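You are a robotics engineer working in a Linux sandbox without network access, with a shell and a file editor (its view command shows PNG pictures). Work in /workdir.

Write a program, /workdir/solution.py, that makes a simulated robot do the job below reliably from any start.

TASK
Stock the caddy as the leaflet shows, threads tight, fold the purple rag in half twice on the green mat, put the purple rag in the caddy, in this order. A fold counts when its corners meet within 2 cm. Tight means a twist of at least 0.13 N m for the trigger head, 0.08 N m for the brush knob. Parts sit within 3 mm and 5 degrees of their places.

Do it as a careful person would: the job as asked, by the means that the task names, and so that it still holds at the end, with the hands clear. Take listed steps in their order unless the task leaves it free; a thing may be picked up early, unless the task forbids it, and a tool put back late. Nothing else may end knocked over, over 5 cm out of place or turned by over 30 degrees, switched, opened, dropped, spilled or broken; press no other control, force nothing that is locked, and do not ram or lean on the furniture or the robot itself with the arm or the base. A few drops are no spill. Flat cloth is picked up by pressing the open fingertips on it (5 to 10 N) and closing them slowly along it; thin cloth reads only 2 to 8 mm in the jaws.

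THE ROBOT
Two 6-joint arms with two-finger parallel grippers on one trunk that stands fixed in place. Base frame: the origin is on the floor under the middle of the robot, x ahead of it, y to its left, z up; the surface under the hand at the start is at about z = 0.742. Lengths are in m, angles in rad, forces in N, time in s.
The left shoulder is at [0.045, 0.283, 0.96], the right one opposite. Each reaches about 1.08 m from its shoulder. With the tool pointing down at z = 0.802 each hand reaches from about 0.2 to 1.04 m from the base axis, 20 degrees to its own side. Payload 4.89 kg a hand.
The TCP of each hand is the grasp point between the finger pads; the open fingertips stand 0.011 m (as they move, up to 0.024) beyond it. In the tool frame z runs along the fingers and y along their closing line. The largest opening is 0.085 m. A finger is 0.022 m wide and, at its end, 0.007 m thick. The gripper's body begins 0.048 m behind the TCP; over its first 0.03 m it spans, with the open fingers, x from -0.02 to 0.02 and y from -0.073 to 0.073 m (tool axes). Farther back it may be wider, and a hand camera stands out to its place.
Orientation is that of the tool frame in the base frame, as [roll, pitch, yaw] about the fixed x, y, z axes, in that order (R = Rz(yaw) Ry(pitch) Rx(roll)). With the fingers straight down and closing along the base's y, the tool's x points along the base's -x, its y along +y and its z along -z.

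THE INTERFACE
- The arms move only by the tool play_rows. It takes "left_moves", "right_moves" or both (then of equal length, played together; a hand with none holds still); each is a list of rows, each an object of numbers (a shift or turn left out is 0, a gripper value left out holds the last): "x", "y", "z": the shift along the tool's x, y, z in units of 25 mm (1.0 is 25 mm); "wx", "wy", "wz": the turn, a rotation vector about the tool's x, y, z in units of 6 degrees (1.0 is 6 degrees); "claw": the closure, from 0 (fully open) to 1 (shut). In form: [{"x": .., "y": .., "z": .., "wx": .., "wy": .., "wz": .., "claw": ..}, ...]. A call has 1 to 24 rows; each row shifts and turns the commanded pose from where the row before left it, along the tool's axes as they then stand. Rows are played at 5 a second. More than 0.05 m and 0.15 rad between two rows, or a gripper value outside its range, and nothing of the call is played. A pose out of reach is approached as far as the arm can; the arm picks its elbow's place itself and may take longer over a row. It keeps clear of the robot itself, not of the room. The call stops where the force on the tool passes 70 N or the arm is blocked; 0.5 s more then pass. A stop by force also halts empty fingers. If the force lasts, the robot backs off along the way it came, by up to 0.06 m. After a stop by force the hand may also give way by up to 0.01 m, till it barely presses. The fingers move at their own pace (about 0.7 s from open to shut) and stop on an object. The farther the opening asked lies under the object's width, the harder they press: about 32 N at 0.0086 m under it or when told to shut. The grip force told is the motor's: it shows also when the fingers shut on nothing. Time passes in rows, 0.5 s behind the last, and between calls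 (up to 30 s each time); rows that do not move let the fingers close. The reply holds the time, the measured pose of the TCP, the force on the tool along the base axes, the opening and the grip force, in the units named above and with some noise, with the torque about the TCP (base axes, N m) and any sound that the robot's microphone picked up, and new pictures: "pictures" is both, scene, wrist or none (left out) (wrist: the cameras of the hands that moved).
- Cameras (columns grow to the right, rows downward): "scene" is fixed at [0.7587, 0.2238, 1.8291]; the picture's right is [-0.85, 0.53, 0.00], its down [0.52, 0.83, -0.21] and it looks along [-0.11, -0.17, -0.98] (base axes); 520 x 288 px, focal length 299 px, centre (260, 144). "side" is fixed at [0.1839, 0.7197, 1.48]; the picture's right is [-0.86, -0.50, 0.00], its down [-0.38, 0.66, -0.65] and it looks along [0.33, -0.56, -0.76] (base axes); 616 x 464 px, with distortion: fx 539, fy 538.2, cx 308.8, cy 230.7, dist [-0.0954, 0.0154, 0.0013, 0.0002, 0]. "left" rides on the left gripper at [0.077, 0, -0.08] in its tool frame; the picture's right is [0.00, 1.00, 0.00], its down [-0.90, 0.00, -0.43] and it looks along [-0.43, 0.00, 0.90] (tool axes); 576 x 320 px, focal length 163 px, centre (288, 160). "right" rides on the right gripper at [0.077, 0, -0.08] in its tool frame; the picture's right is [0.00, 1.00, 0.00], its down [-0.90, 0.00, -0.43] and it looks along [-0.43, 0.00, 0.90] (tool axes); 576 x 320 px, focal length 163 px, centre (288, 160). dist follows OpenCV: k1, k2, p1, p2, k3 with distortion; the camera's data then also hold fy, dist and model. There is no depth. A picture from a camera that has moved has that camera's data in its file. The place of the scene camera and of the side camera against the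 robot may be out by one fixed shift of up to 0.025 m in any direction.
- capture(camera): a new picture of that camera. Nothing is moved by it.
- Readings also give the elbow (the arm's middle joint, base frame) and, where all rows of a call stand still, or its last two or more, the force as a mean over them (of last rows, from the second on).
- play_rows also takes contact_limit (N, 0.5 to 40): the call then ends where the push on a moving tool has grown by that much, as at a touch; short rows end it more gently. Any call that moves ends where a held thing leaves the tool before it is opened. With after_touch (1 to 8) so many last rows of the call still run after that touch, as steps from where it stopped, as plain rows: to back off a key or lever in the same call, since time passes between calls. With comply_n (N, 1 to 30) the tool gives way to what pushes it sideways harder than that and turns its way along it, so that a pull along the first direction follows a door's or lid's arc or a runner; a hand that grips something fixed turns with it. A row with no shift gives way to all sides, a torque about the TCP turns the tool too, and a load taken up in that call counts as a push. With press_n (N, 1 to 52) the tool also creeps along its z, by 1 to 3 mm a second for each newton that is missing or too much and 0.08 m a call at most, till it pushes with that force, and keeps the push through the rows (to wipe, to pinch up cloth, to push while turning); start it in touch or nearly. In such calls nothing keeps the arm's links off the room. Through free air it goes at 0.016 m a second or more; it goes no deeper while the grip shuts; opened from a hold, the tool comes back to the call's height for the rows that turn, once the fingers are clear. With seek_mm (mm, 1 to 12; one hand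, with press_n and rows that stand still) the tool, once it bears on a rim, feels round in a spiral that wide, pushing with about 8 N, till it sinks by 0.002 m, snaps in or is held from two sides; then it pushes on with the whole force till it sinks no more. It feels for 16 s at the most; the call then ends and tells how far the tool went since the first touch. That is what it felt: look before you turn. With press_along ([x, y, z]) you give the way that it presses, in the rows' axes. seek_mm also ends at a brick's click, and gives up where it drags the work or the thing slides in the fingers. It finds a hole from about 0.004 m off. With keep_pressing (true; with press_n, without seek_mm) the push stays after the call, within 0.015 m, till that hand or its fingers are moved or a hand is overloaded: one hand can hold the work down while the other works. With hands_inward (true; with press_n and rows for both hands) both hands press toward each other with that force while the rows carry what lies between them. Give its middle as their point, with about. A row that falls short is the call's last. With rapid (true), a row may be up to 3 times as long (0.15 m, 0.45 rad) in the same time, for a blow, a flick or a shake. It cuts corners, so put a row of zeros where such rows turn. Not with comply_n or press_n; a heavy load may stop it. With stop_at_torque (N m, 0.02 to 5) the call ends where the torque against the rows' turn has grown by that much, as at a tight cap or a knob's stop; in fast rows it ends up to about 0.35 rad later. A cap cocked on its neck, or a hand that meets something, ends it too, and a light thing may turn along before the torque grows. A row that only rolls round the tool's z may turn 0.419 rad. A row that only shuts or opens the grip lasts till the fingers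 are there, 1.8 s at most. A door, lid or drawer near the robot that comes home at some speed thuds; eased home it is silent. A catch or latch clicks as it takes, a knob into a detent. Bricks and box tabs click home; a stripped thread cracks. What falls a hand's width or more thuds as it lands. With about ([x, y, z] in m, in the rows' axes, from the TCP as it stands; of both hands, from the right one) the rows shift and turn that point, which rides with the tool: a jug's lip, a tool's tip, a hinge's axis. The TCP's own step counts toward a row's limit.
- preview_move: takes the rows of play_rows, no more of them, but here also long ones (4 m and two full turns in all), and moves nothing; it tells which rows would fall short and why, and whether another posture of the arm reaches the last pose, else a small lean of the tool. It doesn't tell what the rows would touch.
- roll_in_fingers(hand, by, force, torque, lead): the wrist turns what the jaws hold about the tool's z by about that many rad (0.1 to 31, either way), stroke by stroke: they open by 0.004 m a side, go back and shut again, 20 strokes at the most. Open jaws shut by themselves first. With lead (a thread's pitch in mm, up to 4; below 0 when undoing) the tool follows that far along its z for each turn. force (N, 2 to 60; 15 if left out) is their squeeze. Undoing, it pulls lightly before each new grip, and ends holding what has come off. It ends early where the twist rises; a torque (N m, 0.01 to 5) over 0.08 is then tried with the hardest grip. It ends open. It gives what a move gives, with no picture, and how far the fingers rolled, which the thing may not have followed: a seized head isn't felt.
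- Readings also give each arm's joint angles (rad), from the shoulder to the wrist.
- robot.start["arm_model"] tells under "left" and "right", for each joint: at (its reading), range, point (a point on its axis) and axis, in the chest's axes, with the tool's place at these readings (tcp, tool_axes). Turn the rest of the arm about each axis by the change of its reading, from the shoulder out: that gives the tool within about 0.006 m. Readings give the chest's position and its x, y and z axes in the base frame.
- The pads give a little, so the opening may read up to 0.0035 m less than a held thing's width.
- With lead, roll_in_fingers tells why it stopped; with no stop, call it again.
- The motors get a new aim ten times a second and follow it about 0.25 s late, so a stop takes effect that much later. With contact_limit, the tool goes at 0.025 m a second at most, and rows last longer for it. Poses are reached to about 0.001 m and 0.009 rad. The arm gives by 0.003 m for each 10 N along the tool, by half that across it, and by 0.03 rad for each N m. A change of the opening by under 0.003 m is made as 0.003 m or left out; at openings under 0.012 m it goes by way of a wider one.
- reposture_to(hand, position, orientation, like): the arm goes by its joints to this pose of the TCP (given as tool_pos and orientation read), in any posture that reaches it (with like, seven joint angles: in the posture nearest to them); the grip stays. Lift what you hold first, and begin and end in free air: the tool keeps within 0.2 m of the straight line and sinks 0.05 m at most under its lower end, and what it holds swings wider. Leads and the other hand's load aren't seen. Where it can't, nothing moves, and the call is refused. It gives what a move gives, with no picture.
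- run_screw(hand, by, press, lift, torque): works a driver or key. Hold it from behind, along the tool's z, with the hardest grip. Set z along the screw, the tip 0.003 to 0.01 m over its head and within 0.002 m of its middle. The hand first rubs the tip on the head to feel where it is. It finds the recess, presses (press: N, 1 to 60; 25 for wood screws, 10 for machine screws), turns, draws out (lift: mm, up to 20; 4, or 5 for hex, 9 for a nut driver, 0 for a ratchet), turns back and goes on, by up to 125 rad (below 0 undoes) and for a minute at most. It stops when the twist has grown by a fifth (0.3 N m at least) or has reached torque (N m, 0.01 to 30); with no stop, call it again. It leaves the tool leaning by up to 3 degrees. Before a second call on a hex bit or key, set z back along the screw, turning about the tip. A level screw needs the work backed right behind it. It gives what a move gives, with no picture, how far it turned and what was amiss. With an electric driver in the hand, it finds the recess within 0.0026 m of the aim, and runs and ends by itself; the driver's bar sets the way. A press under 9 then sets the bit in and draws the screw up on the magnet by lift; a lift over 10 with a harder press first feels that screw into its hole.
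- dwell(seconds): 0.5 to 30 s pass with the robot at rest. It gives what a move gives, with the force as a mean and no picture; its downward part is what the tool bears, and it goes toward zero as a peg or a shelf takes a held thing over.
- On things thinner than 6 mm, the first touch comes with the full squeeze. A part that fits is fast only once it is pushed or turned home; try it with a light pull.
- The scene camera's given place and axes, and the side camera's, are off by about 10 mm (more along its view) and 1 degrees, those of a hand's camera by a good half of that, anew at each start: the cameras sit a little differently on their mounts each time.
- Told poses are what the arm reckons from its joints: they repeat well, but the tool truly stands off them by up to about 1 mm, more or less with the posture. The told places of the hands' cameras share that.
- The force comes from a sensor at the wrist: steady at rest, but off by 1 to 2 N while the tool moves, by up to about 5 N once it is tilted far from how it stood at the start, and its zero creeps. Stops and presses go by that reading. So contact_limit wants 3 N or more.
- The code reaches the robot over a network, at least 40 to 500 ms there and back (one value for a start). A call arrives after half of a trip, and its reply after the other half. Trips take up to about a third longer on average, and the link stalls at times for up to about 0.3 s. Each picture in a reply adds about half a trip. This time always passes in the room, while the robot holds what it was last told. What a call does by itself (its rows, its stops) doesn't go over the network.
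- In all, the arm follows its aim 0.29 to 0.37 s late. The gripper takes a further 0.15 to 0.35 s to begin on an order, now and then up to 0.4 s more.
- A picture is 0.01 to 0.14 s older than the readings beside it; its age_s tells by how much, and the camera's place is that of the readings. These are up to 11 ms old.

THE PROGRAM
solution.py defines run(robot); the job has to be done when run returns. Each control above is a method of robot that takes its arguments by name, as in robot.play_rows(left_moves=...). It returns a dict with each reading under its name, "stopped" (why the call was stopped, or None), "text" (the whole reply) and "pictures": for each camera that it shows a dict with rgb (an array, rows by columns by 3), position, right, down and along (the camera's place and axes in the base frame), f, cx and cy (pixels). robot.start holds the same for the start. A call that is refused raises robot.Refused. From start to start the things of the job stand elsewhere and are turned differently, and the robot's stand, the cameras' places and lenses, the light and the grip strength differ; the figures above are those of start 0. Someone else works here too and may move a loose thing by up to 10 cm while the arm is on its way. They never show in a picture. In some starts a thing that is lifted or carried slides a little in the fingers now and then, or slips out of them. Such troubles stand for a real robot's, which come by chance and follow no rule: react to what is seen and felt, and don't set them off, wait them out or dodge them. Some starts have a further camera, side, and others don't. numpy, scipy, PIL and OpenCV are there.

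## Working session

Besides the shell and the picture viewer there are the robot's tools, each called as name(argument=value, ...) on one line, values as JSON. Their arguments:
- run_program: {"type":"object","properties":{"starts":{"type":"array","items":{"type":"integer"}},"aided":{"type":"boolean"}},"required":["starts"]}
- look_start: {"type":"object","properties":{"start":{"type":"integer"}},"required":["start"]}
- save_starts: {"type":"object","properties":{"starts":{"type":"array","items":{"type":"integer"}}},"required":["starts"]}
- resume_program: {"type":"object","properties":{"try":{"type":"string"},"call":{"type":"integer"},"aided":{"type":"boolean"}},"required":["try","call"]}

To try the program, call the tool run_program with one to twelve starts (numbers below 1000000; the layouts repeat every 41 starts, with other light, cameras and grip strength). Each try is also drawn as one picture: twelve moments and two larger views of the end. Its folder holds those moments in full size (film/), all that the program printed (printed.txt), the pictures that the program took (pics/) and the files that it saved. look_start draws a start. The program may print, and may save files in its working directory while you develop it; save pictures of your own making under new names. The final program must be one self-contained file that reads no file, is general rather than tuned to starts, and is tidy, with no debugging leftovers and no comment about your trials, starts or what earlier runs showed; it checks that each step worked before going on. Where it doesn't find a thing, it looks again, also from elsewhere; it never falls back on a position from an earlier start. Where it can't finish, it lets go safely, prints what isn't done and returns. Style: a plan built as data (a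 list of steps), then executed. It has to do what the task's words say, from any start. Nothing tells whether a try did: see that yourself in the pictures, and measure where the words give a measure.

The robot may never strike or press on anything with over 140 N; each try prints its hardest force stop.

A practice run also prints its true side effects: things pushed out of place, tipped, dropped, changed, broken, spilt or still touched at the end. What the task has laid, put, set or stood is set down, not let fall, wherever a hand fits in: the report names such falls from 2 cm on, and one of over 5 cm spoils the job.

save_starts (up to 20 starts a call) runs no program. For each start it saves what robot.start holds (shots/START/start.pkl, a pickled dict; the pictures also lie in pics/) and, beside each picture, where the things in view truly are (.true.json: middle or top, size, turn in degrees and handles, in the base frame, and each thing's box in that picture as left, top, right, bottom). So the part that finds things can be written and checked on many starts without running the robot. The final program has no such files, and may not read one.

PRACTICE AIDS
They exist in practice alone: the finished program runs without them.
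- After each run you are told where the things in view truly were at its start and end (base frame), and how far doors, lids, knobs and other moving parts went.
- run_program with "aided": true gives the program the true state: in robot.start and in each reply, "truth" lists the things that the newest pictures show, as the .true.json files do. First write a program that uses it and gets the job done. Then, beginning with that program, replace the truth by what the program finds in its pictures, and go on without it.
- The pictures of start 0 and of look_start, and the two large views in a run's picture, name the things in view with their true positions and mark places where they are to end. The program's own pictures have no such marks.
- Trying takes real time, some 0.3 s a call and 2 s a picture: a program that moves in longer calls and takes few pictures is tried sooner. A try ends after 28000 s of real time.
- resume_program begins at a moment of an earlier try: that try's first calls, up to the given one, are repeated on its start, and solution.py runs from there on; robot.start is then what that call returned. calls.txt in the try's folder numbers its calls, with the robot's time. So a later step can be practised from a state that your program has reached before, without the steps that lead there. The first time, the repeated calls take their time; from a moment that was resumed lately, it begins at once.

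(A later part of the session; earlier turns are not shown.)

View /workdir/runs/035_start415/film.png

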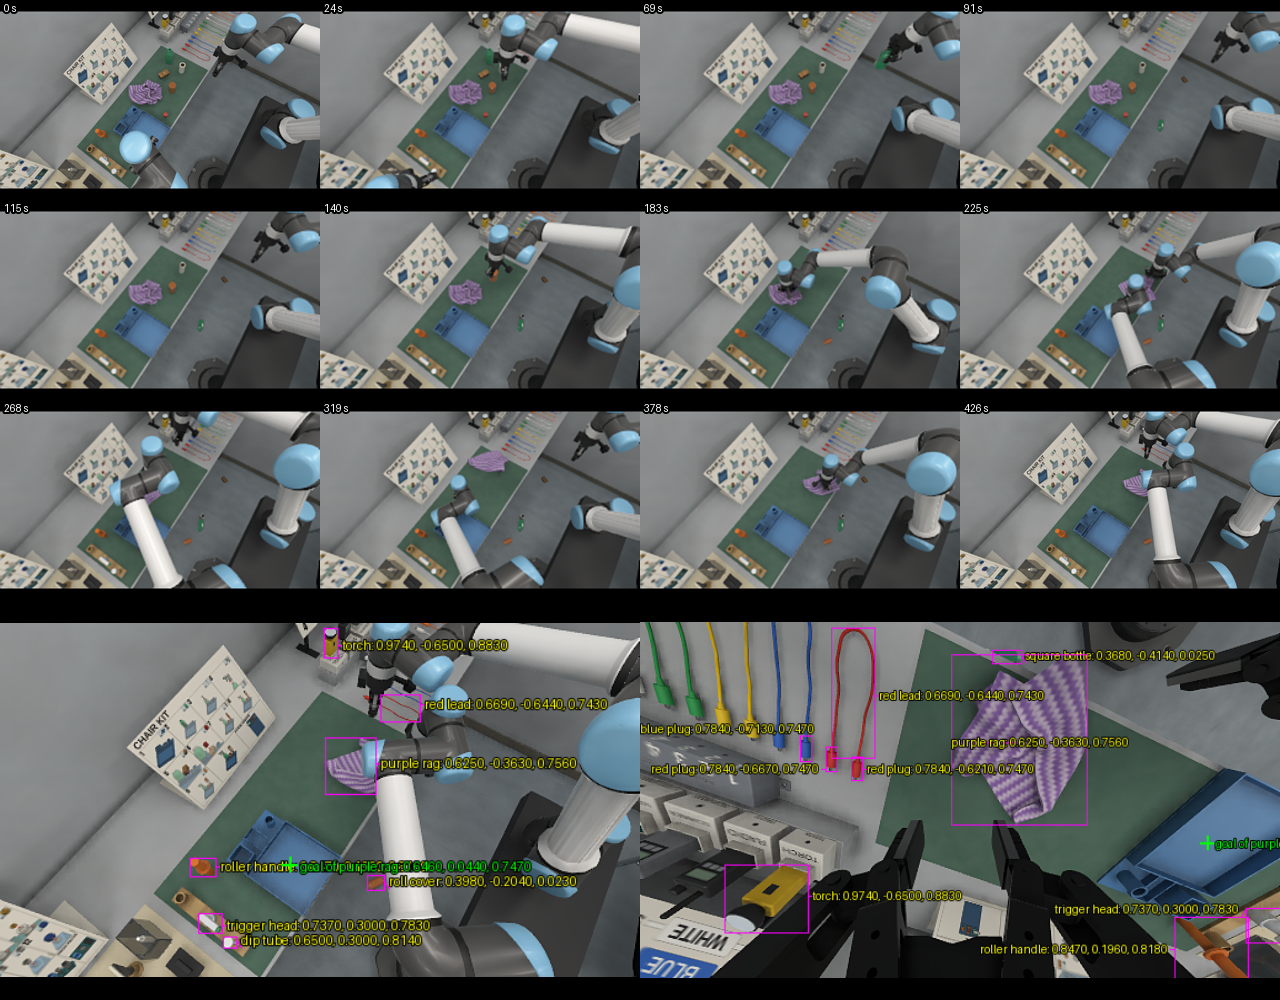

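```bash
cd /workdir && wc -l src/*.py && cat src/70_cloth.py
```

```text
    32 src/00_head.py
    97 src/10_geometry.py
   268 src/20_arm.py
   113 src/30_shapes.py
    34 src/35_models.py
   266 src/40_vision.py
   116 src/42_kinds.py
   260 src/45_find.py
   170 src/50_bench.py
   165 src/55_planner.py
   265 src/60_stock.py
   115 src/65_rag.py
   492 src/70_cloth.py
    52 src/90_main.py
  2445 total


# ---------------------------------------------------------------- handling cloth

FINGERTIPS = 0.024
LEANS = np.radians(sorted(range(-30, 31, 5), key=abs))
HALF_TURNS = (0.0, math.pi)
ANY_TURN = (*HALF_TURNS, math.pi / 2, -math.pi / 2)


def tips(point, facing, wrist=UP):
    """The pose of the fingertips at a point, with the camera looking along facing and the wrist in this direction from them."""
    return Pose(point, swing(UP, unit(wrist)) @ fingers_down(bearing(facing)))


def scooped(pose, wide, opening):
    """The pose of a tipped hand once its fingers have closed from wide to this opening.

    The upper finger stays where it presses on the cloth, and the lower one sweeps in along the mat, so that it gets every layer.
    """
    slope = pose.R[2, 1]
    lower = -np.sign(round(slope, 2))
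    steeper = math.asin(abs(slope) * (wide + FINGER) / (max(opening, 0.02) + FINGER)) - math.asin(abs(slope))
    R = turn(steeper * unit(np.cross(UP, lower * pose.R[:, 1]))) @ pose.R
    before, now = ([0, -lower * (width + FINGER) / 2, finger_reach(width)] for width in (wide, max(opening, 0.009)))
    return Pose(pose(before) - R @ now, R)


@dataclass
class Gesture:
    """A way for the fingertips of one hand, as tool poses, and how awkward it is.

    All along it the hand is turned about the fingers by the same twist.
    """
    cost: float
    arm: Arm
    twist: float
    poses: list


class ClothRoom(Room):
    """The room round the hands once nothing stands on the mat but the known things, and the rag as last seen."""

    def __init__(self, bench):
        super().__init__(bench)
        self.rag = bench.rag
        self.clutter = self.clutter[MAT.depth(self.mat.local(self.clutter) * [1, 1, 0]) > 0.015]

    def fits(self, arm, pose, opening):
        lowest = min(pose(solid.vertices)[:, 2].min() for solid in gripper_shape(opening).solids[4:])
        if not (arm.kin.reaches(pose, 0.012) and self.admits(arm, pose, 0.03) and lowest > TABLE + 0.025):
            return False
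        known, clutter = self.gaps(pose.raised(0.005), opening)
        return known.min() > 0.004 and clutter.min() > 0

    def poised(self, arm, tip, opening, earlier, scoops):
        """The tool with its fingertips at this pose, leaning about the closing line as little as reach and room allow: (lean, pose).

        Leaning fingers take the cloth with their lower corner, so the first of the earlier leans tells where they hold it.
        """
        for lean in LEANS:
            corner = np.clip(0.04 * (*earlier, lean)[0], -0.009, 0.009)
            pose = tip @ Pose(R=turn([0, lean, 0])) @ Pose([corner, 0, -FINGERTIPS])
            if self.fits(arm, pose, opening) and (not scoops or self.fits(arm, scooped(pose, opening, 0.012), 0.012)):
                return lean, pose
        return math.inf, None

    def gestures(self, arm, way, opening, twists=HALF_TURNS, layers=0):
        """The gestures by which this arm can go this way; with layers, it begins by taking so many at the rag's edge."""
        found = []
        for twist in twists:
            first, *further = (tip @ Pose(R=yawed(twist)) for tip in way)
            leans, poses = [], []
            for tip in (self.rag.bite(first, opening, layers) if layers else first, *further):
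                lean, pose = self.poised(arm, tip, opening, leans, layers > 1 and not poses)
                if not pose or poses and abs(arm.kin.solve(pose)[1] - arm.kin.solve(poses[-1])[1]) > math.pi:
                    break
                leans.append(lean), poses.append(pose)
            else:
                cost = 2 * abs(leans[0]) + np.abs(leans).max() + 0.15 * (twist != 0) + 0.4 * abs(math.sin(twist))
                found.append(Gesture(cost, arm, twist, poses))
        return found

    def together(self, ways, opening, twists=HALF_TURNS, layers=0):
        """The easiest gestures for these ways, one for each arm, that keep the hands apart; None if there are none."""
        def apart(a, b):
            hand = gripper_shape(opening)
            return all(hand.depth(p.local(q(hand.surface[::3]))).min() > 0.03 for p, q in zip(a.poses, b.poses))

        choices = itertools.product(*(self.gestures(arm, way, opening, twists, layers) for arm, way in ways.items()))
        choices = sorted(choices, key=awkwardness)
        return next((choice for choice in choices if len(choice) == 1 or apart(*choice)), None)


def awkwardness(gestures):
    return sum(gesture.cost for gesture in gestures) if gestures else math.inf


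def perform(body, gestures, first=0, last=None, step=0.02):
    """Go through a stretch of these gestures together."""
    if not body.move({gesture.arm: gesture.poses[first:last] for gesture in gestures}, step=step):
        raise Trouble(f"a hand was stopped with the rag ({body.readings['stopped']})")


def gather(arm, goal, force, scoops=False):
    """Come down at this pose, press the open fingertips on the cloth, and close them slowly along it."""
    wide = arm.opening
    arm.move(goal.raised(0.024), goal.raised(finger_reach(wide) - FINGERTIPS - 0.007), step=0.004, contact_limit=4)
    for _ in range(3):
        openings = [*np.linspace(arm.opening, 0, 2 + int(arm.opening / 0.0055)), 0, 0]
        start, *poses = (scooped(goal, wide, opening) if scoops else goal for opening in openings)
        rows = [dict(row, claw=float(1 - opening / FULL_OPENING)) for row, opening in zip(arm.rows(poses, start), openings[1:])]
        if arm.play([{"x": 0.0}] * 2 + rows, press_n=force, press_along=(-arm.pose.R[2]).tolist()):
            break
    trace("pinch", arm, goal)  #D


def pinch(body, gestures, opening, force=7, least=0.0012, middle=None, scoops=False):
    """Take the cloth where these gestures begin; given the rag's middle, fingers that miss try again farther in."""
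    goals, claw = {gesture.arm: gesture.poses[0] for gesture in gestures}, 1 - opening / FULL_OPENING
    body.park(*(arm for arm in body.arms if arm not in goals))
    body.play({arm: [{"claw": claw}] for arm in goals})
    body.travel({arm: goal.raised(0.028) for arm, goal in goals.items()})
    for arm, goal in goals.items():
        gather(arm, goal, force, scoops)
        if arm.opening < least and middle is not None:
            inward = unit(goal.R[:, 1] * [1, 1, 0]) * np.sign(goal.local(middle)[1])
            goal = goal.turned(swing(goal.R[:, 1], unit(goal.R[:, 1] * [1, 1, 0])), goal.p).shifted(0.017 * inward)
            arm.move(arm.pose.raised(0.028), goal.raised(0.028))
            arm.set_opening(opening)
            gather(arm, goal, force + 3)
        if arm.opening < least:
            release(body, list(goals), opening)
            raise Trouble(f"the {arm.side} hand didn't get hold of the rag")
        arm.load = Load("rag", 0.0006)


def release(body, arms, opening):
    """Open these hands, and draw the fingers back along themselves."""
    for arm in arms:
        arm.load = None
    body.play({arm: [{"claw": 1 - opening / FULL_OPENING}] for arm in arms})
    body.move({arm: [arm.kin.pulled_in(arm.pose.shifted(-0.05 * arm.pose.axis))] for arm in arms}, step=0.015)


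def pat(bench, edge, side):
    """Press down the rag's corner that faces these directions, where a hand can get at it."""
    body, way = bench.body, [tips(bench.rag.corner(edge, side) - 0.015 * (edge + side) + 0.01 * UP, -side)]
    room = ClothRoom(bench)
    for gesture in min((room.together({arm: way}, 0.0, ANY_TURN) for arm in body.arms), key=awkwardness) or ():
        arm, goal = gesture.arm, gesture.poses[0]
        body.park(body.other(arm))
        arm.set_opening(0)
        arm.travel(goal.raised(0.035))
        arm.move(goal.raised(-0.004), step=0.004, contact_limit=5)
        arm.move(goal.raised(0.05), step=0.015)
        arm.look(); trace("patted")  #D


def laying(place, side):
    """The way of the hand that holds the hanging rag by its left (side 1) or right (-1) corner, and lays it down along a place's x."""
    return [place @ tips(np.array([ahead, 0.125 * side, height]), -(side or 1) * LEFT)
            for ahead, height in ((-0.155, 0.31), (-0.175, 0.275), (-0.135, 0.25), (-0.007, 0.131), (0.12, 0.012))]


def drape(bench, arm):
    """Lay the rag out on the mat from wherever one hand holds it; a second hand lets go first."""
    body, other = bench.body, bench.body.other(arm)
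    if other.load:
        release(body, [other], 0.03)
    if arm.pose.p[2] > TABLE + 0.07:
        body.park(other)
        way = laying(work_place(bench), 0)
        gestures = ClothRoom(bench).together({arm: [way[0].raised(0.06), *way[2:]]}, 0.035, ANY_TURN)
        if gestures:
            arm.travel(gestures[0].poses[0])
            perform(body, gestures)
        else:
            arm.move(arm.pose.at_height(TABLE + 0.04), step=0.005, contact_limit=5)
    release(body, [arm], 0.035)


def lift_rag(bench, rag, open_side, opening=0.034):
    """Lift the rag by its top layer, near a corner and toward the open side of any folds; gives the arm that holds it."""
    room, random, points = ClothRoom(bench), np.random.default_rng(len(bench.misses)), rag.points[::8] - rag.middle
    for point in sorted(points, key=lambda point: random.normal(0, 0.015) - norm(point) - point @ open_side):
        inward = -unit(point)
        point = rag.middle + point + 0.04 * inward
        way = [tips(point * [1, 1, 0] + UP * (floor_under(point, bench.others()) + height), inward) for height in (0, 0.06, 0.15)]
        gestures = min((room.together({arm: way}, opening, ANY_TURN) for arm in bench.body.arms), key=awkwardness)
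        if gestures:
            bench.misses.append(gestures[0].poses[0])
            pinch(bench.body, gestures, opening, middle=rag.middle)
            perform(bench.body, gestures, 1)
            return gestures[0].arm
    raise Trouble("no hand can get at the rag")


def move_rag_aside(bench):
    """Lift the rag off whatever it hides, and let it down in a heap on the freest spot."""
    arm = lift_rag(bench, look_at_rag(bench), np.zeros(3))
    arm.load.hang = 0.2
    heap = arm.kin.upright(Room(bench).free_spots([arm])[0].p + 0.07 * UP, arm.roll)
    arm.travel(arm.kin.pulled_in(heap.raised(0.3)))
    arm.move(heap, step=0.02)
    release(bench.body, [arm], 0.035)


def work_place(bench):
    """The place and turn on the mat at which the rag is easiest to lay out and to fold; if need be, the arms pass things closer."""
    room, body, (width, length) = ClothRoom(bench), bench.body, RAG_SIDES
    rated = [(9.0, bench.mat.shifted(-0.28 * LEFT))]
    for yaw, aside in itertools.product(np.radians([0, 15, 21, 28]), np.arange(-0.28, -0.03, 0.02)):
        if yaw and min(cost for cost, _ in rated) < 0.3 + yaw:
            break
        nearest = min(-0.003, MAT.vertices[:, 0].min() + 0.012 + (length * math.cos(yaw) + width * math.sin(yaw)) / 2)
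        place = bench.mat @ Pose([max(nearest, min(0.64 - bench.mat.p[0], 0.018)), aside, 0], yawed(yaw))
        flat, halved = (Outline.planned(place @ Pose(AHEAD * (part - length) / 2), part + 0.016, width) for part in (length, length / 2))
        free = np.linalg.norm(np.maximum(abs(place.local(room.known))[:, :2] - [length / 2, width / 2], 0), axis=1).min()
        if free > 0.02 and MAT.depth(bench.mat.local(flat.points)).max() < 0.005:
            cost = awkwardness(room.together({body.left: laying(place, 1)[::2], body.right: laying(place, -1)[::2]}, 0.035))
            for fold, room.rag in ((FIRST_FOLD, flat), (SECOND_FOLD, halved)):
                cost += awkwardness(fold.choose(room, body, -place.R[:, 0])[0])
            rated.append((cost + 0.005 / free + 0.2 * abs(place.p[1]) + yaw / 2, place))
    cost, place = min(rated, key=lambda item: item[0])
    if cost >= 9 and bench.clearance > 0.06:
        bench.clearance -= 0.008
        return work_place(bench)
    return place


def lies_folded(bench, rag, times, slack=0.0):
    """Whether the rag lies flat on the mat or, if it has been folded so many times, with its layers edge on edge."""
    if times > len(bench.folds) or MAT.depth(bench.mat.local(rag.points)).max() > 0.018 + slack:
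        return False
    if not times:
        return any(rag.measures(AHEAD, size, 0.014 + slack, np.array([0.014, 0.014]) + slack) for size in (RAG_SIDES, RAG_SIDES[::-1]))
    toward, size = bench.folds[times - 1]
    return rag.measures(toward, size, 0.01 + slack, np.array([0.0065, 0.011]) + slack)


class RagStep:
    """A step with the rag; after a trouble it begins with empty hands, and with the caddy seen afresh."""

    def recover(self, bench):
        free_hands(bench)
        bench.see_caddy(bench.things[caddy].middle)


class Spread(RagStep):
    """Lay the rag out flat: take both ends of one side, let it hang, pull that side taut, and draw it down over the mat.

    Where the rag lies doubled, the fingers stand closer together and well inside its edge, so as to take the top layer alone.
    """
    wide, narrow, least = 0.047, 0.034, 2.2

    def __str__(self):
        return "spread the rag on the mat"

    def do(self, bench):
        rag, gestures = look_at_rag(bench), None
        for _ in range(4):
            folds, bench.folds = [toward for toward, _ in bench.folds], []
            room = ClothRoom(bench)
            if lies_folded(bench, rag, 0) and FIRST_FOLD.choose(room, bench.body, -AHEAD)[0]:
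                return
            place, open_side = work_place(bench), sum(folds, np.zeros(3))
            doubled = rag.area < 0.7 * RAG_SIDES.prod() and bool(folds or gestures)
            hems = sorted((hem for hem in rag.hems(0.04 if doubled else 0.022, open_side) if hem[0] > self.least and len(folds) < 2),
                          key=lambda hem: -hem[0])
            gestures = self.choose(bench, ClothRoom(bench), hems[:5], place, doubled)
            trace("spread", place.p, place.yaw, "doubled" if doubled else "", gestures)  #D
            if gestures:
                self.lay_out(bench, gestures, rag, place.R[:, 1], self.narrow if doubled else self.wide)
            elif not (hems and self.draw_near(bench, room, rag, bench.mat([-0.13, bench.mat.local(place.p)[1] - 0.03, 0]))):
                drape(bench, lift_rag(bench, rag, open_side))
            bench.rag = Outline.planned(place, *RAG_SIDES[::-1])
            rag = look_at_rag(bench)
        if not lies_folded(bench, rag, 0):
            raise Trouble("the rag doesn't lie flat")

    def choose(self, bench, room, hems, place, doubled):
        """The gestures for the likeliest side that both hands can get at; grips that were tried before count against it."""
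        rated, left = [], place.R[:, 1]
        for likelihood, ends in hems:
            ends.sort(key=lambda end: -end[0] @ (LEFT + 0.3 * AHEAD))
            ways = {}
            for arm, side, (point, along) in zip(bench.body.arms, (1, -1), ends):
                lay = laying(place, side)
                hang = lay[0].shifted(-side * 0.025 * left)
                halfway = tips((point + hang.p) / 2 + 0.07 * UP, along - 1.05 * side * left)
                ways[arm] = [tips(point, along), tips(point + 0.05 * UP, along), halfway, hang, *lay]
            gestures = room.together(ways, self.wide, ANY_TURN, 0 if doubled else 1)
            tried = sum(norm(miss.p - point) < 0.04 for miss in bench.misses for point, _ in ends)
            rated += [(likelihood - 0.4 * awkwardness(gestures) - 0.2 * tried, gestures)] if gestures else []
            trace("   hem %.2f" % likelihood, ends[0][0][:2], ends[1][0][:2], awkwardness(gestures), tried)  #D
        rating, gestures = max(rated, key=lambda item: item[0], default=(0, None))
        return gestures if rating > self.least else None

    def lay_out(self, bench, gestures, rag, left, opening):
        body = bench.body
        bench.misses += [gesture.poses[0] for gesture in gestures]
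        pinch(body, gestures, opening, middle=rag.middle)
        perform(body, gestures, 1, 2)
        perform(body, gestures, 2, 4, step=0.03)
        body.play({arm: [{"x": 0.0}] * 3 for arm in body.arms})
        body.move({arm: [arm.pose.shifted(side * 0.06 * left)] for arm, side in zip(body.arms, (1, -1))}, step=0.004, contact_limit=3)
        for gesture, side in zip(gestures, (1, -1)):
            slack = (gesture.arm.pose.p - gesture.poses[4].p) @ left - side * 0.003
            gesture.poses = [gesture.arm.kin.pulled_in(pose.shifted(slack * left)) for pose in gesture.poses]
            trace("   slack", round(slack * 1000))  #D
        perform(body, gestures, 5)
        release(body, body.arms, 0.034)

    def draw_near(self, bench, room, rag, goal):
        """Slide a rag that lies on the mat far from the goal there, by its nearer half; tells whether it did."""
        start = rag.middle + 0.025 * unit(goal - rag.middle)
        if norm(start - goal) < 0.11 or floor_under(start, bench.others()) > TABLE:
            return False
        way = [tips(point, np.cross(UP, goal - start)) for point in (start, start + 0.015 * UP, goal + 0.012 * UP)]
        gestures = min((room.together({arm: way}, 0.05, ANY_TURN) for arm in bench.body.arms), key=awkwardness)
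        if gestures:
            pinch(bench.body, gestures, 0.05, middle=rag.middle)
            perform(bench.body, gestures, 1)
            release(bench.body, [gestures[0].arm], 0.05)
        return bool(gestures)


@dataclass
class Fold(RagStep):
    """A fold in half: the first by both hands toward the robot, the second by one hand across it.

    The fingers take the edge this far from its free corner, with one of them just outside it. They let go short of the
    other edge and a little above it, since the cloth unrolls from them. Two layers creep over the crease and toward their corner.
    """
    number: int
    opening: float
    inset: float
    short: float
    above: float
    creep: float

    def __str__(self):
        return f"fold the rag the {('first', 'second')[self.number - 1]} time"

    @property
    def scoops(self):
        return self.number > 1

    def arc(self, rag, toward, side, lean):
        """The way of the fingertips along this side of the rag, from one edge over to the other."""
        taken = self.opening - 0.011 if self.scoops else self.opening / 2 - 0.0045
        start = rag.corner(-toward, side) + toward * taken - side * self.inset
        end = rag.corner(toward, side) - toward * self.short - side * (self.inset + self.creep)
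        return [tips(start + (end - start) * (1 - math.cos(math.pi * t)) / 2 + UP * (0.085 * math.sin(math.pi * t) + self.above * t),
                     -side, UP + toward * math.tan(lean * t)) for t in np.linspace(0, 1, 13)]

    def choose(self, room, body, front):
        """The easiest gestures for this fold, its direction, and the side at which each hand works."""
        rated, rag, left = [], room.rag, np.cross(room.rag.axis(front), UP)
        if self.number == 1:
            options = [(toward, {body.left: np.cross(toward, UP), body.right: np.cross(UP, toward)}, 1 - toward @ front)
                       for toward in rag.axes if toward @ front > 0.5]
        else:
            options = [(toward, {arm: rag.axis(front)}, 0.3 * (toward @ left < 0) + 0.05 * (arm is body.left))
                       for toward in (left, -left) for arm in body.arms]
        for lean, (toward, sides, extra) in itertools.product((0.6, 0.45, 0.3), options):
            extra += 0.6 - lean
            if all(cost > extra for cost, *_ in rated):
                ways = {arm: self.arc(rag, toward, side, lean) for arm, side in sides.items()}
                gestures = room.together(ways, self.opening, layers=self.number)
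                rated.append((awkwardness(gestures) + extra, gestures, toward, sides))
        return min(rated, key=lambda item: item[0])[1:]

    def dragged(self, bench, rag, toward, sides):
        """How far the pinch has dragged the corners that the hands aim at, as seen from the way there."""
        now, across, drags = rag_outline(bench, [arm.look() for arm in sides], LAYER * self.number), np.cross(UP, toward), []
        for side in sides.values():
            before = rag.corner(toward, side)
            near = now.points[np.linalg.norm(now.points - before, axis=1) < 0.06] if now else []
            drags.append(Outline(near).corner(toward, side) - before if len(near) > 20 else -0.008 * toward)
            trace("drag", drags[-1] @ toward, drags[-1] @ across, before + drags[-1])  #D
        aside = across * np.clip(np.mean(drags, 0) @ across, -0.015, 0.015)
        return [toward * np.clip(drag @ toward, -0.03, 0.01) + aside for drag in drags]

    def do(self, bench):
        """Fold; after a trouble the fingers take another bite."""
        more = 0.006 * (bench.troubles[str(self)] % 2)
        replace(self, opening=self.opening + more, short=self.short + more).fold(bench)

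    def fold(self, bench):
        body, rag = bench.body, look_at_rag(bench, self.number)
        if not lies_folded(bench, rag, self.number - 1, slack=0.006):
            raise Undone("the rag no longer lies ready")
        gestures, toward, sides = self.choose(ClothRoom(bench), body, bench.folds[0][0] if self.number > 1 else -AHEAD)
        trace("fold", toward, gestures)  #D
        if not gestures:
            raise Undone("the hands can't get at the rag's edge")
        bench.folds[self.number - 1:] = [(toward, rag.spans(toward).mean(1) * [0.5, 1] + [self.creep, 0])]
        pinch(body, gestures, self.opening, scoops=self.scoops)
        perform(body, gestures, 1, 7)
        for gesture, drag in zip(gestures, self.dragged(bench, rag, toward, sides)):
            gesture.poses[7:] = [pose.shifted(drag * min(1.0, (i + 1) / 4)) for i, pose in enumerate(gesture.poses[7:])]
        perform(body, gestures, 7)
        release(body, list(sides), 0.025)
        bench.rag = Outline(rag.points + toward * RAG_SIDES.mean() / 4)
        if not lies_folded(bench, look_at_rag(bench, 2 ** self.number), self.number, slack=0.0007 * bench.troubles[str(self)]):
            raise Undone("the corners don't meet")
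        if self.number > 1:
            pat(bench, toward, *sides.values())


FIRST_FOLD = Fold(1, opening=0.04, inset=0.012, short=0.033, above=0.014, creep=0.0)
SECOND_FOLD = Fold(2, opening=0.047, inset=0.045, short=0.04, above=0.022, creep=0.003)


@dataclass
class Stow(RagStep):
    """Carry the folded rag to the tray, which has this middle and size in the caddy, and lay it down there.

    The fingers scoop up all layers of the first fold's open edge, this far from the corners.
    """
    middle: tuple
    size: tuple
    opening: float
    inset: float

    def __str__(self):
        return "put the rag in the caddy"

    def sides(self, bench, rag):
        front, edge = (rag.axis(toward) for toward, _ in bench.folds)
        return -edge, front

    def ways(self, bench, rag, quarter):
        """The ways to take the rag up and to lay it down, with the edge in the hand facing this side of the tray."""
        (front, edge), box, taken = self.sides(bench, rag), bench.things[caddy].pose, self.opening - 0.011
        start, hang = rag.corner(edge, front) - taken * front - self.inset * edge, rag.spans(front)[0].mean() - taken
        taking = [tips(start - back * front + height * UP, -edge, UP + lean * front)
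                  for back, height, lean in ((0, 0, 0), (0.03, 0.09, 0.21), (0.05, 0.17, 0.21))]
        turned = heading(box.yaw + quarter * math.pi / 2)
        spin = yawed(bearing(turned) - bearing(front))
        end = box(self.middle) + spin @ (start - rag.middle) + 0.014 * turned
        laying_in = [Pose(end - back * turned + height * UP, spin @ taking[-1].R)
                     for back, height in ((hang + 0.025, hang + 0.07), (hang + 0.025, hang + 0.014), (hang - 0.02, hang - 0.012), (0, 0.016))]
        return taking, laying_in

    def choose(self, bench, rag):
        room, rated = ClothRoom(bench), []
        for arm, quarter, twist in itertools.product(bench.body.arms, range(4), HALF_TURNS):
            taking, laying_in = self.ways(bench, rag, quarter)
            gestures = room.gestures(arm, taking, self.opening, [twist], 4) + room.gestures(arm, laying_in, 0.055, [twist])
            if len(gestures) == 2:
                rolls = [arm.kin.solve(gesture.poses[0])[1] for gesture in gestures]
                gap = min(next(room.gaps(pose, 0.055))[2:].min() for pose in gestures[1].poses)
                rated.append((awkwardness(gestures) + 0.05 * abs(rolls[1] - rolls[0]) - 20 * gap, gestures))
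        if not rated:
            raise Undone("no hand can carry the rag from there to the caddy")
        return min(rated, key=lambda item: item[0])[1]

    def holds_rag(self, bench):
        """Look into the caddy, and tell whether the rag lies folded in its tray."""
        views = bench.see_caddy(bench.things[caddy].pose(self.middle))
        rag = rag_outline(bench, views, self.middle[2] + 3 * LAYER)
        bench.rag = rag or bench.rag
        trace("rag", rag)  #D
        inside = rag and (abs(bench.things[caddy].pose.local(rag.points) - self.middle)[:, :2] < np.array(self.size) / 2 + 0.006).all()
        return bool(inside) and rag.measures(AHEAD, [RAG_SIDES.mean() / 2] * 2, 0.04, (0.028, 0.028), 0.85)

    def do(self, bench):
        if self.holds_rag(bench):
            return
        body, rag = bench.body, look_at_rag(bench, 4)
        if not lies_folded(bench, rag, 2, slack=0.007):
            raise Undone("the rag no longer lies folded")
        taking, laying_in = self.choose(bench, rag)
        trace("stow", [taking, laying_in])  #D
        arm, known = taking.arm, bench.things[caddy].pose
        pinch(body, [taking], self.opening, force=10, least=0.004, scoops=True)
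        perform(body, [taking], 1)
        arm.load.hang = 0.15
        arm.travel(arm.kin.pulled_in(arm.aloft(laying_in.poses[0])))
        if bench.caddy_moved(arm.look()):
            moved = bench.things[caddy].pose @ known.inverse()
            laying_in.poses = [arm.kin.pulled_in(moved @ pose) for pose in laying_in.poses]
            arm.travel(arm.kin.pulled_in(arm.aloft(laying_in.poses[0])))
        perform(body, [laying_in])
        release(body, [arm], 0.055)
        if not self.holds_rag(bench):
            raise Trouble("the rag doesn't lie folded in the caddy")
        spin = yawed(laying_in.poses[-1].yaw - taking.poses[-1].yaw)
        pat(bench, *(bench.rag.axis(spin @ toward) for toward, _ in bench.folds))
```

```bash
cd /workdir && cat src/90_main.py && cat build.sh && cat dev/wrap.py
```

```text
# ---------------------------------------------------------------- the job

PLAN = [
    Survey(),
    Stock(bottle, (-0.066, 0.1012, 0.005), rims=(0.0375,)),
    Stock(tube, (-0.066, 0.1012, 0.013), rims=(0.12,)),
    Stock(trigger, (-0.066, 0.1012, 0.12), rims=(0.021, 0.013), sleeve=True, thread=Thread(length=0.0065, degrees=737, twist=0.22)),
    Stock(brush, (0.0048, 0.1012, 0.005), rims=(0.013,)),
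    Stock(knob, (0.0048, 0.1012, 0.0385), rims=(0.0125,), sleeve=True, thread=Thread(length=0.0075, degrees=2160, twist=0.15)),
    Stock(handle, (0.07, 0.1012, 0.005), rims=(0.043,)),
    Stock(roll, (0.07, 0.1012, 0.085), rims=(0.0705,), sleeve=True),
    Stock(cover, (0.07, 0.1012, 0.0865), rims=(0.075,), sleeve=True),
    Spread(),
    FIRST_FOLD,
    SECOND_FOLD,
    Stow(middle=(0, -0.042, 0.005), size=(0.194, 0.2), opening=0.07, inset=0.04),
]
ATTEMPTS = 6
TIME_LIMIT = 3000


def carry_out(bench, plan):
    """Do the steps in order, trying each again after a trouble; gives those that are left undone."""
    at, troubled = 0, False
    while at < len(plan) and bench.troubles[str(plan[at])] < ATTEMPTS and bench.body.readings["clock"] < TIME_LIMIT:
        step = plan[at]
        trace("=====", step)  #D
        try:
            if troubled:
                step.recover(bench)
            step.do(bench)
            at, troubled = at + 1, False
        except Trouble as trouble:
            print(f"{step}: {trouble}")
            trace("TROUBLE", trouble)  #D
            bench.troubles[str(step)] += 1
            at, troubled = (at - 1, False) if isinstance(trouble, Undone) else (at, True)
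    return plan[at:]


def run(robot):
    bench = Bench(Body(robot))
    dev_begin(bench)  #D
    left_over = carry_out(bench, PLAN)
    try:
        free_hands(bench)
        bench.body.park(*bench.body.arms)
    except Trouble as trouble:
        print(f"clear the hands: {trouble}")
    print("not done: " + "; ".join(map(str, left_over)) if left_over else "the job is done")
#!/bin/bash
# build.sh final | build.sh [extra dev files]
cd /workdir
if [ "$1" = final ]; then cat src/*.py | grep -v '#D$' > solution.py; else cat src/*.py "$@" dev/wrap.py > solution.py; fi
python -m py_compile solution.py && wc -l solution.py


# ---- development aids (not in the final program)
import pickle, time, traceback, os, re
np.set_printoptions(precision=3, suppress=True, linewidth=250)
CAP=3400
class D: items=[]; T={}; bench=None; out=None; t0=time.time()
NAMES={'bottle':'square bottle','brush':'seat brush'}
def truth_error(name,s,R=None):
    t=D.T.get(NAMES.get(name,name))
    if t is None or 'centre' not in t: return ''
    e=(s.middle-t['centre'])*1000
    if name=='caddy': return 'err %s yaw %.1f'%(e[:2].round(1),wrap(math.degrees(s.pose.yaw)-t['yaw'],360))
    return 'err %s tilt %d/%d'%((e if R is None else e@R).round(1),math.degrees(s.pose.tilt),t['tilt'])
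def trace(*a):
    if a[0]=='carry':
        c=a[1]; T0,T1=c.start@c.grip.pose,c.end@c.grip.pose
        a=('carry %s cost %.2f rank %d slant %d>%d home %s'%(c.arm.side,c.cost,c.grip.rank,180-math.degrees(T0.tilt),180-math.degrees(T1.tilt),c.home),c.start.p,c.end.p)
    elif a[0]=='in hand': arm=a[1]; a=(a[0],truth_error(arm.load.name,Sighting(arm.load.kind.shape,arm.held),arm.pose.R))
    elif a[0]=='rag':
        t=D.T.get('purple rag'); o=a[1]; a=('rag',)+((o.middle[:2],'area %.4f'%o.area) if o else ('NONE',))
        if t:
            C=np.array(t['own_corners']); a+=('open',t.get('lies_open'),'top %.0f'%((t['top_z']-TABLE)*1000),'d01,12,23,30,02,13',[int(1000*norm(C[i]-C[j])) for i,j in((0,1),(1,2),(2,3),(3,0),(0,2),(1,3))],'cz',((C[:,2]-TABLE)*1000).round())
    elif a[0]=='pinch':
        arm,g=a[1:]; a=('  pinch',arm.side,'w %.1f'%(arm.opening*1000),'dz %.1f'%((arm.pose.p[2]-g.p[2])*1000),arm.force.round(1))
    elif a[0]=='drag':
        t=D.T.get('purple rag'); C=np.array(t['own_corners']) if t else np.zeros((1,3)); e=(C-a[3])[np.linalg.norm((C-a[3])[:,:2],axis=1).argmin()]
        a=('  drag %.0f %.0f'%(a[1]*1000,a[2]*1000),'true-seen',(e[:2]*1000).round())
    elif a[0] in('spread','fold','stow'):
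        a=(*a[:-1],' '.join('%s tw%d lean%d c%.1f at %s'%(g.arm.side,math.degrees(g.twist),round(180-math.degrees(g.poses[0].tilt)),g.cost,g.poses[0].p[:2]) for g in a[-1]) if a[-1] else 'NONE')
    print('%4.0f #%d v%d'%(D.bench.body.readings['clock'],D.calls,len(D.items)-1),*a,file=D.out,flush=True)
def dev_begin(bench):
    D.bench=bench; D.out=open('dev.txt','w'); D.calls=0; D.items=[]; D.T={}; D.t0=time.time()
    def truths(r):
        for t in r.get('truth') or []: D.T[t['name']+('_top' if 'top' in t else '')]=t
    truths(bench.body.robot.start)
    call=Body.call
    def logged(self,name,**k):
        if time.time()-D.t0>CAP or D.calls>2500: raise RuntimeError('dev cap')
        r=call(self,name,**k); D.calls+=1; truths(r)
        if r.get('stopped') and not any(x in r['stopped'] for x in ('torque grew','changed by as much')): trace('STOPPED',r['stopped'])
        for l in r['text'].split('\n'):
            if 'sound' in l.lower() or 'heard' in l.lower(): trace('SOUND',l[:150])
        if name=='capture':
            arm=getattr(self,k['camera']); pic=dict(r['pictures'][arm.side]); pic['jpg']=cv2.imencode('.png',pic.pop('rgb'))[1]
            D.items.append(dict(tag=getattr(D,'tag',''),side=arm.side,pic=pic,readings={k:v for k,v in self.readings.items() if k.startswith(SIDES)},truth=dict(D.T),call=D.calls,
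                mount=(arm.mount.p,arm.mount.R),load=arm.load and arm.load.kind and (arm.load.name,arm.load.pose.p,arm.load.pose.R),things={k.name:(s.pose.p,s.pose.R) for k,s in bench.things.items()},mat=bench.mat and (bench.mat.p,bench.mat.R)))
        return r
    Body.call=logged
    rec=Bench.recognise
    def recognise(self,views,kind):
        s=rec(self,views,kind); trace('  found',kind.name,'n%d merit %.2f'%(len(views),s.merit),s.middle,'tilt %d'%math.degrees(s.pose.tilt),truth_error(kind.name,s)); return s
    Bench.recognise=recognise
    ref=refine
    def refine2(views,kind,pose,others=(),reaches=(3,2,1.5,1.5),play=ANY_WAY):
        s=ref(views,kind,pose,others,reaches,play)
        if len(views)==1 or play is IN_SEAT: trace('  check',kind.name,'n%d merit %.2f score %.2f/%d gap %.1f'%(len(views),s.merit,s.score,s.seen,kind.gap(s.pose,pose)*1000),(s.drift()[:3]*1000).round(1),truth_error(kind.name,s))
        return s
    globals()['refine']=refine2
GO_ON=True
main_carry=carry_out
def carry_out(bench,plan):
    if 'dev_plan' in globals():
        globals()['CAP']=1600; return dev_plan(bench)
    if not GO_ON: return main_carry(bench,plan)
    global ATTEMPTS
    left=[]; ATTEMPTS=4
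    for step in plan[:9]:
        if left and time.time()-D.t0>1500: left.append(step); continue
        if main_carry(bench,[step]):
            left.append(step); ATTEMPTS=2
            try: free_hands(bench)
            except Trouble: pass
    trace('STOCKED real %.0f'%(time.time()-D.t0)); ATTEMPTS=5
    return left+main_carry(bench,plan[9:])
main_run=run
def run(robot):
    try: main_run(robot)
    except Exception: print(traceback.format_exc()[-300:]); trace(traceback.format_exc())
    finally:
        trace('END real %.0f cpu %.0f'%(time.time()-D.t0,time.process_time()))
        pickle.dump(dict(start={k:v for k,v in robot.start.items()},items=D.items,clutter=D.bench.clutter),open('log.pkl','wb'))
```

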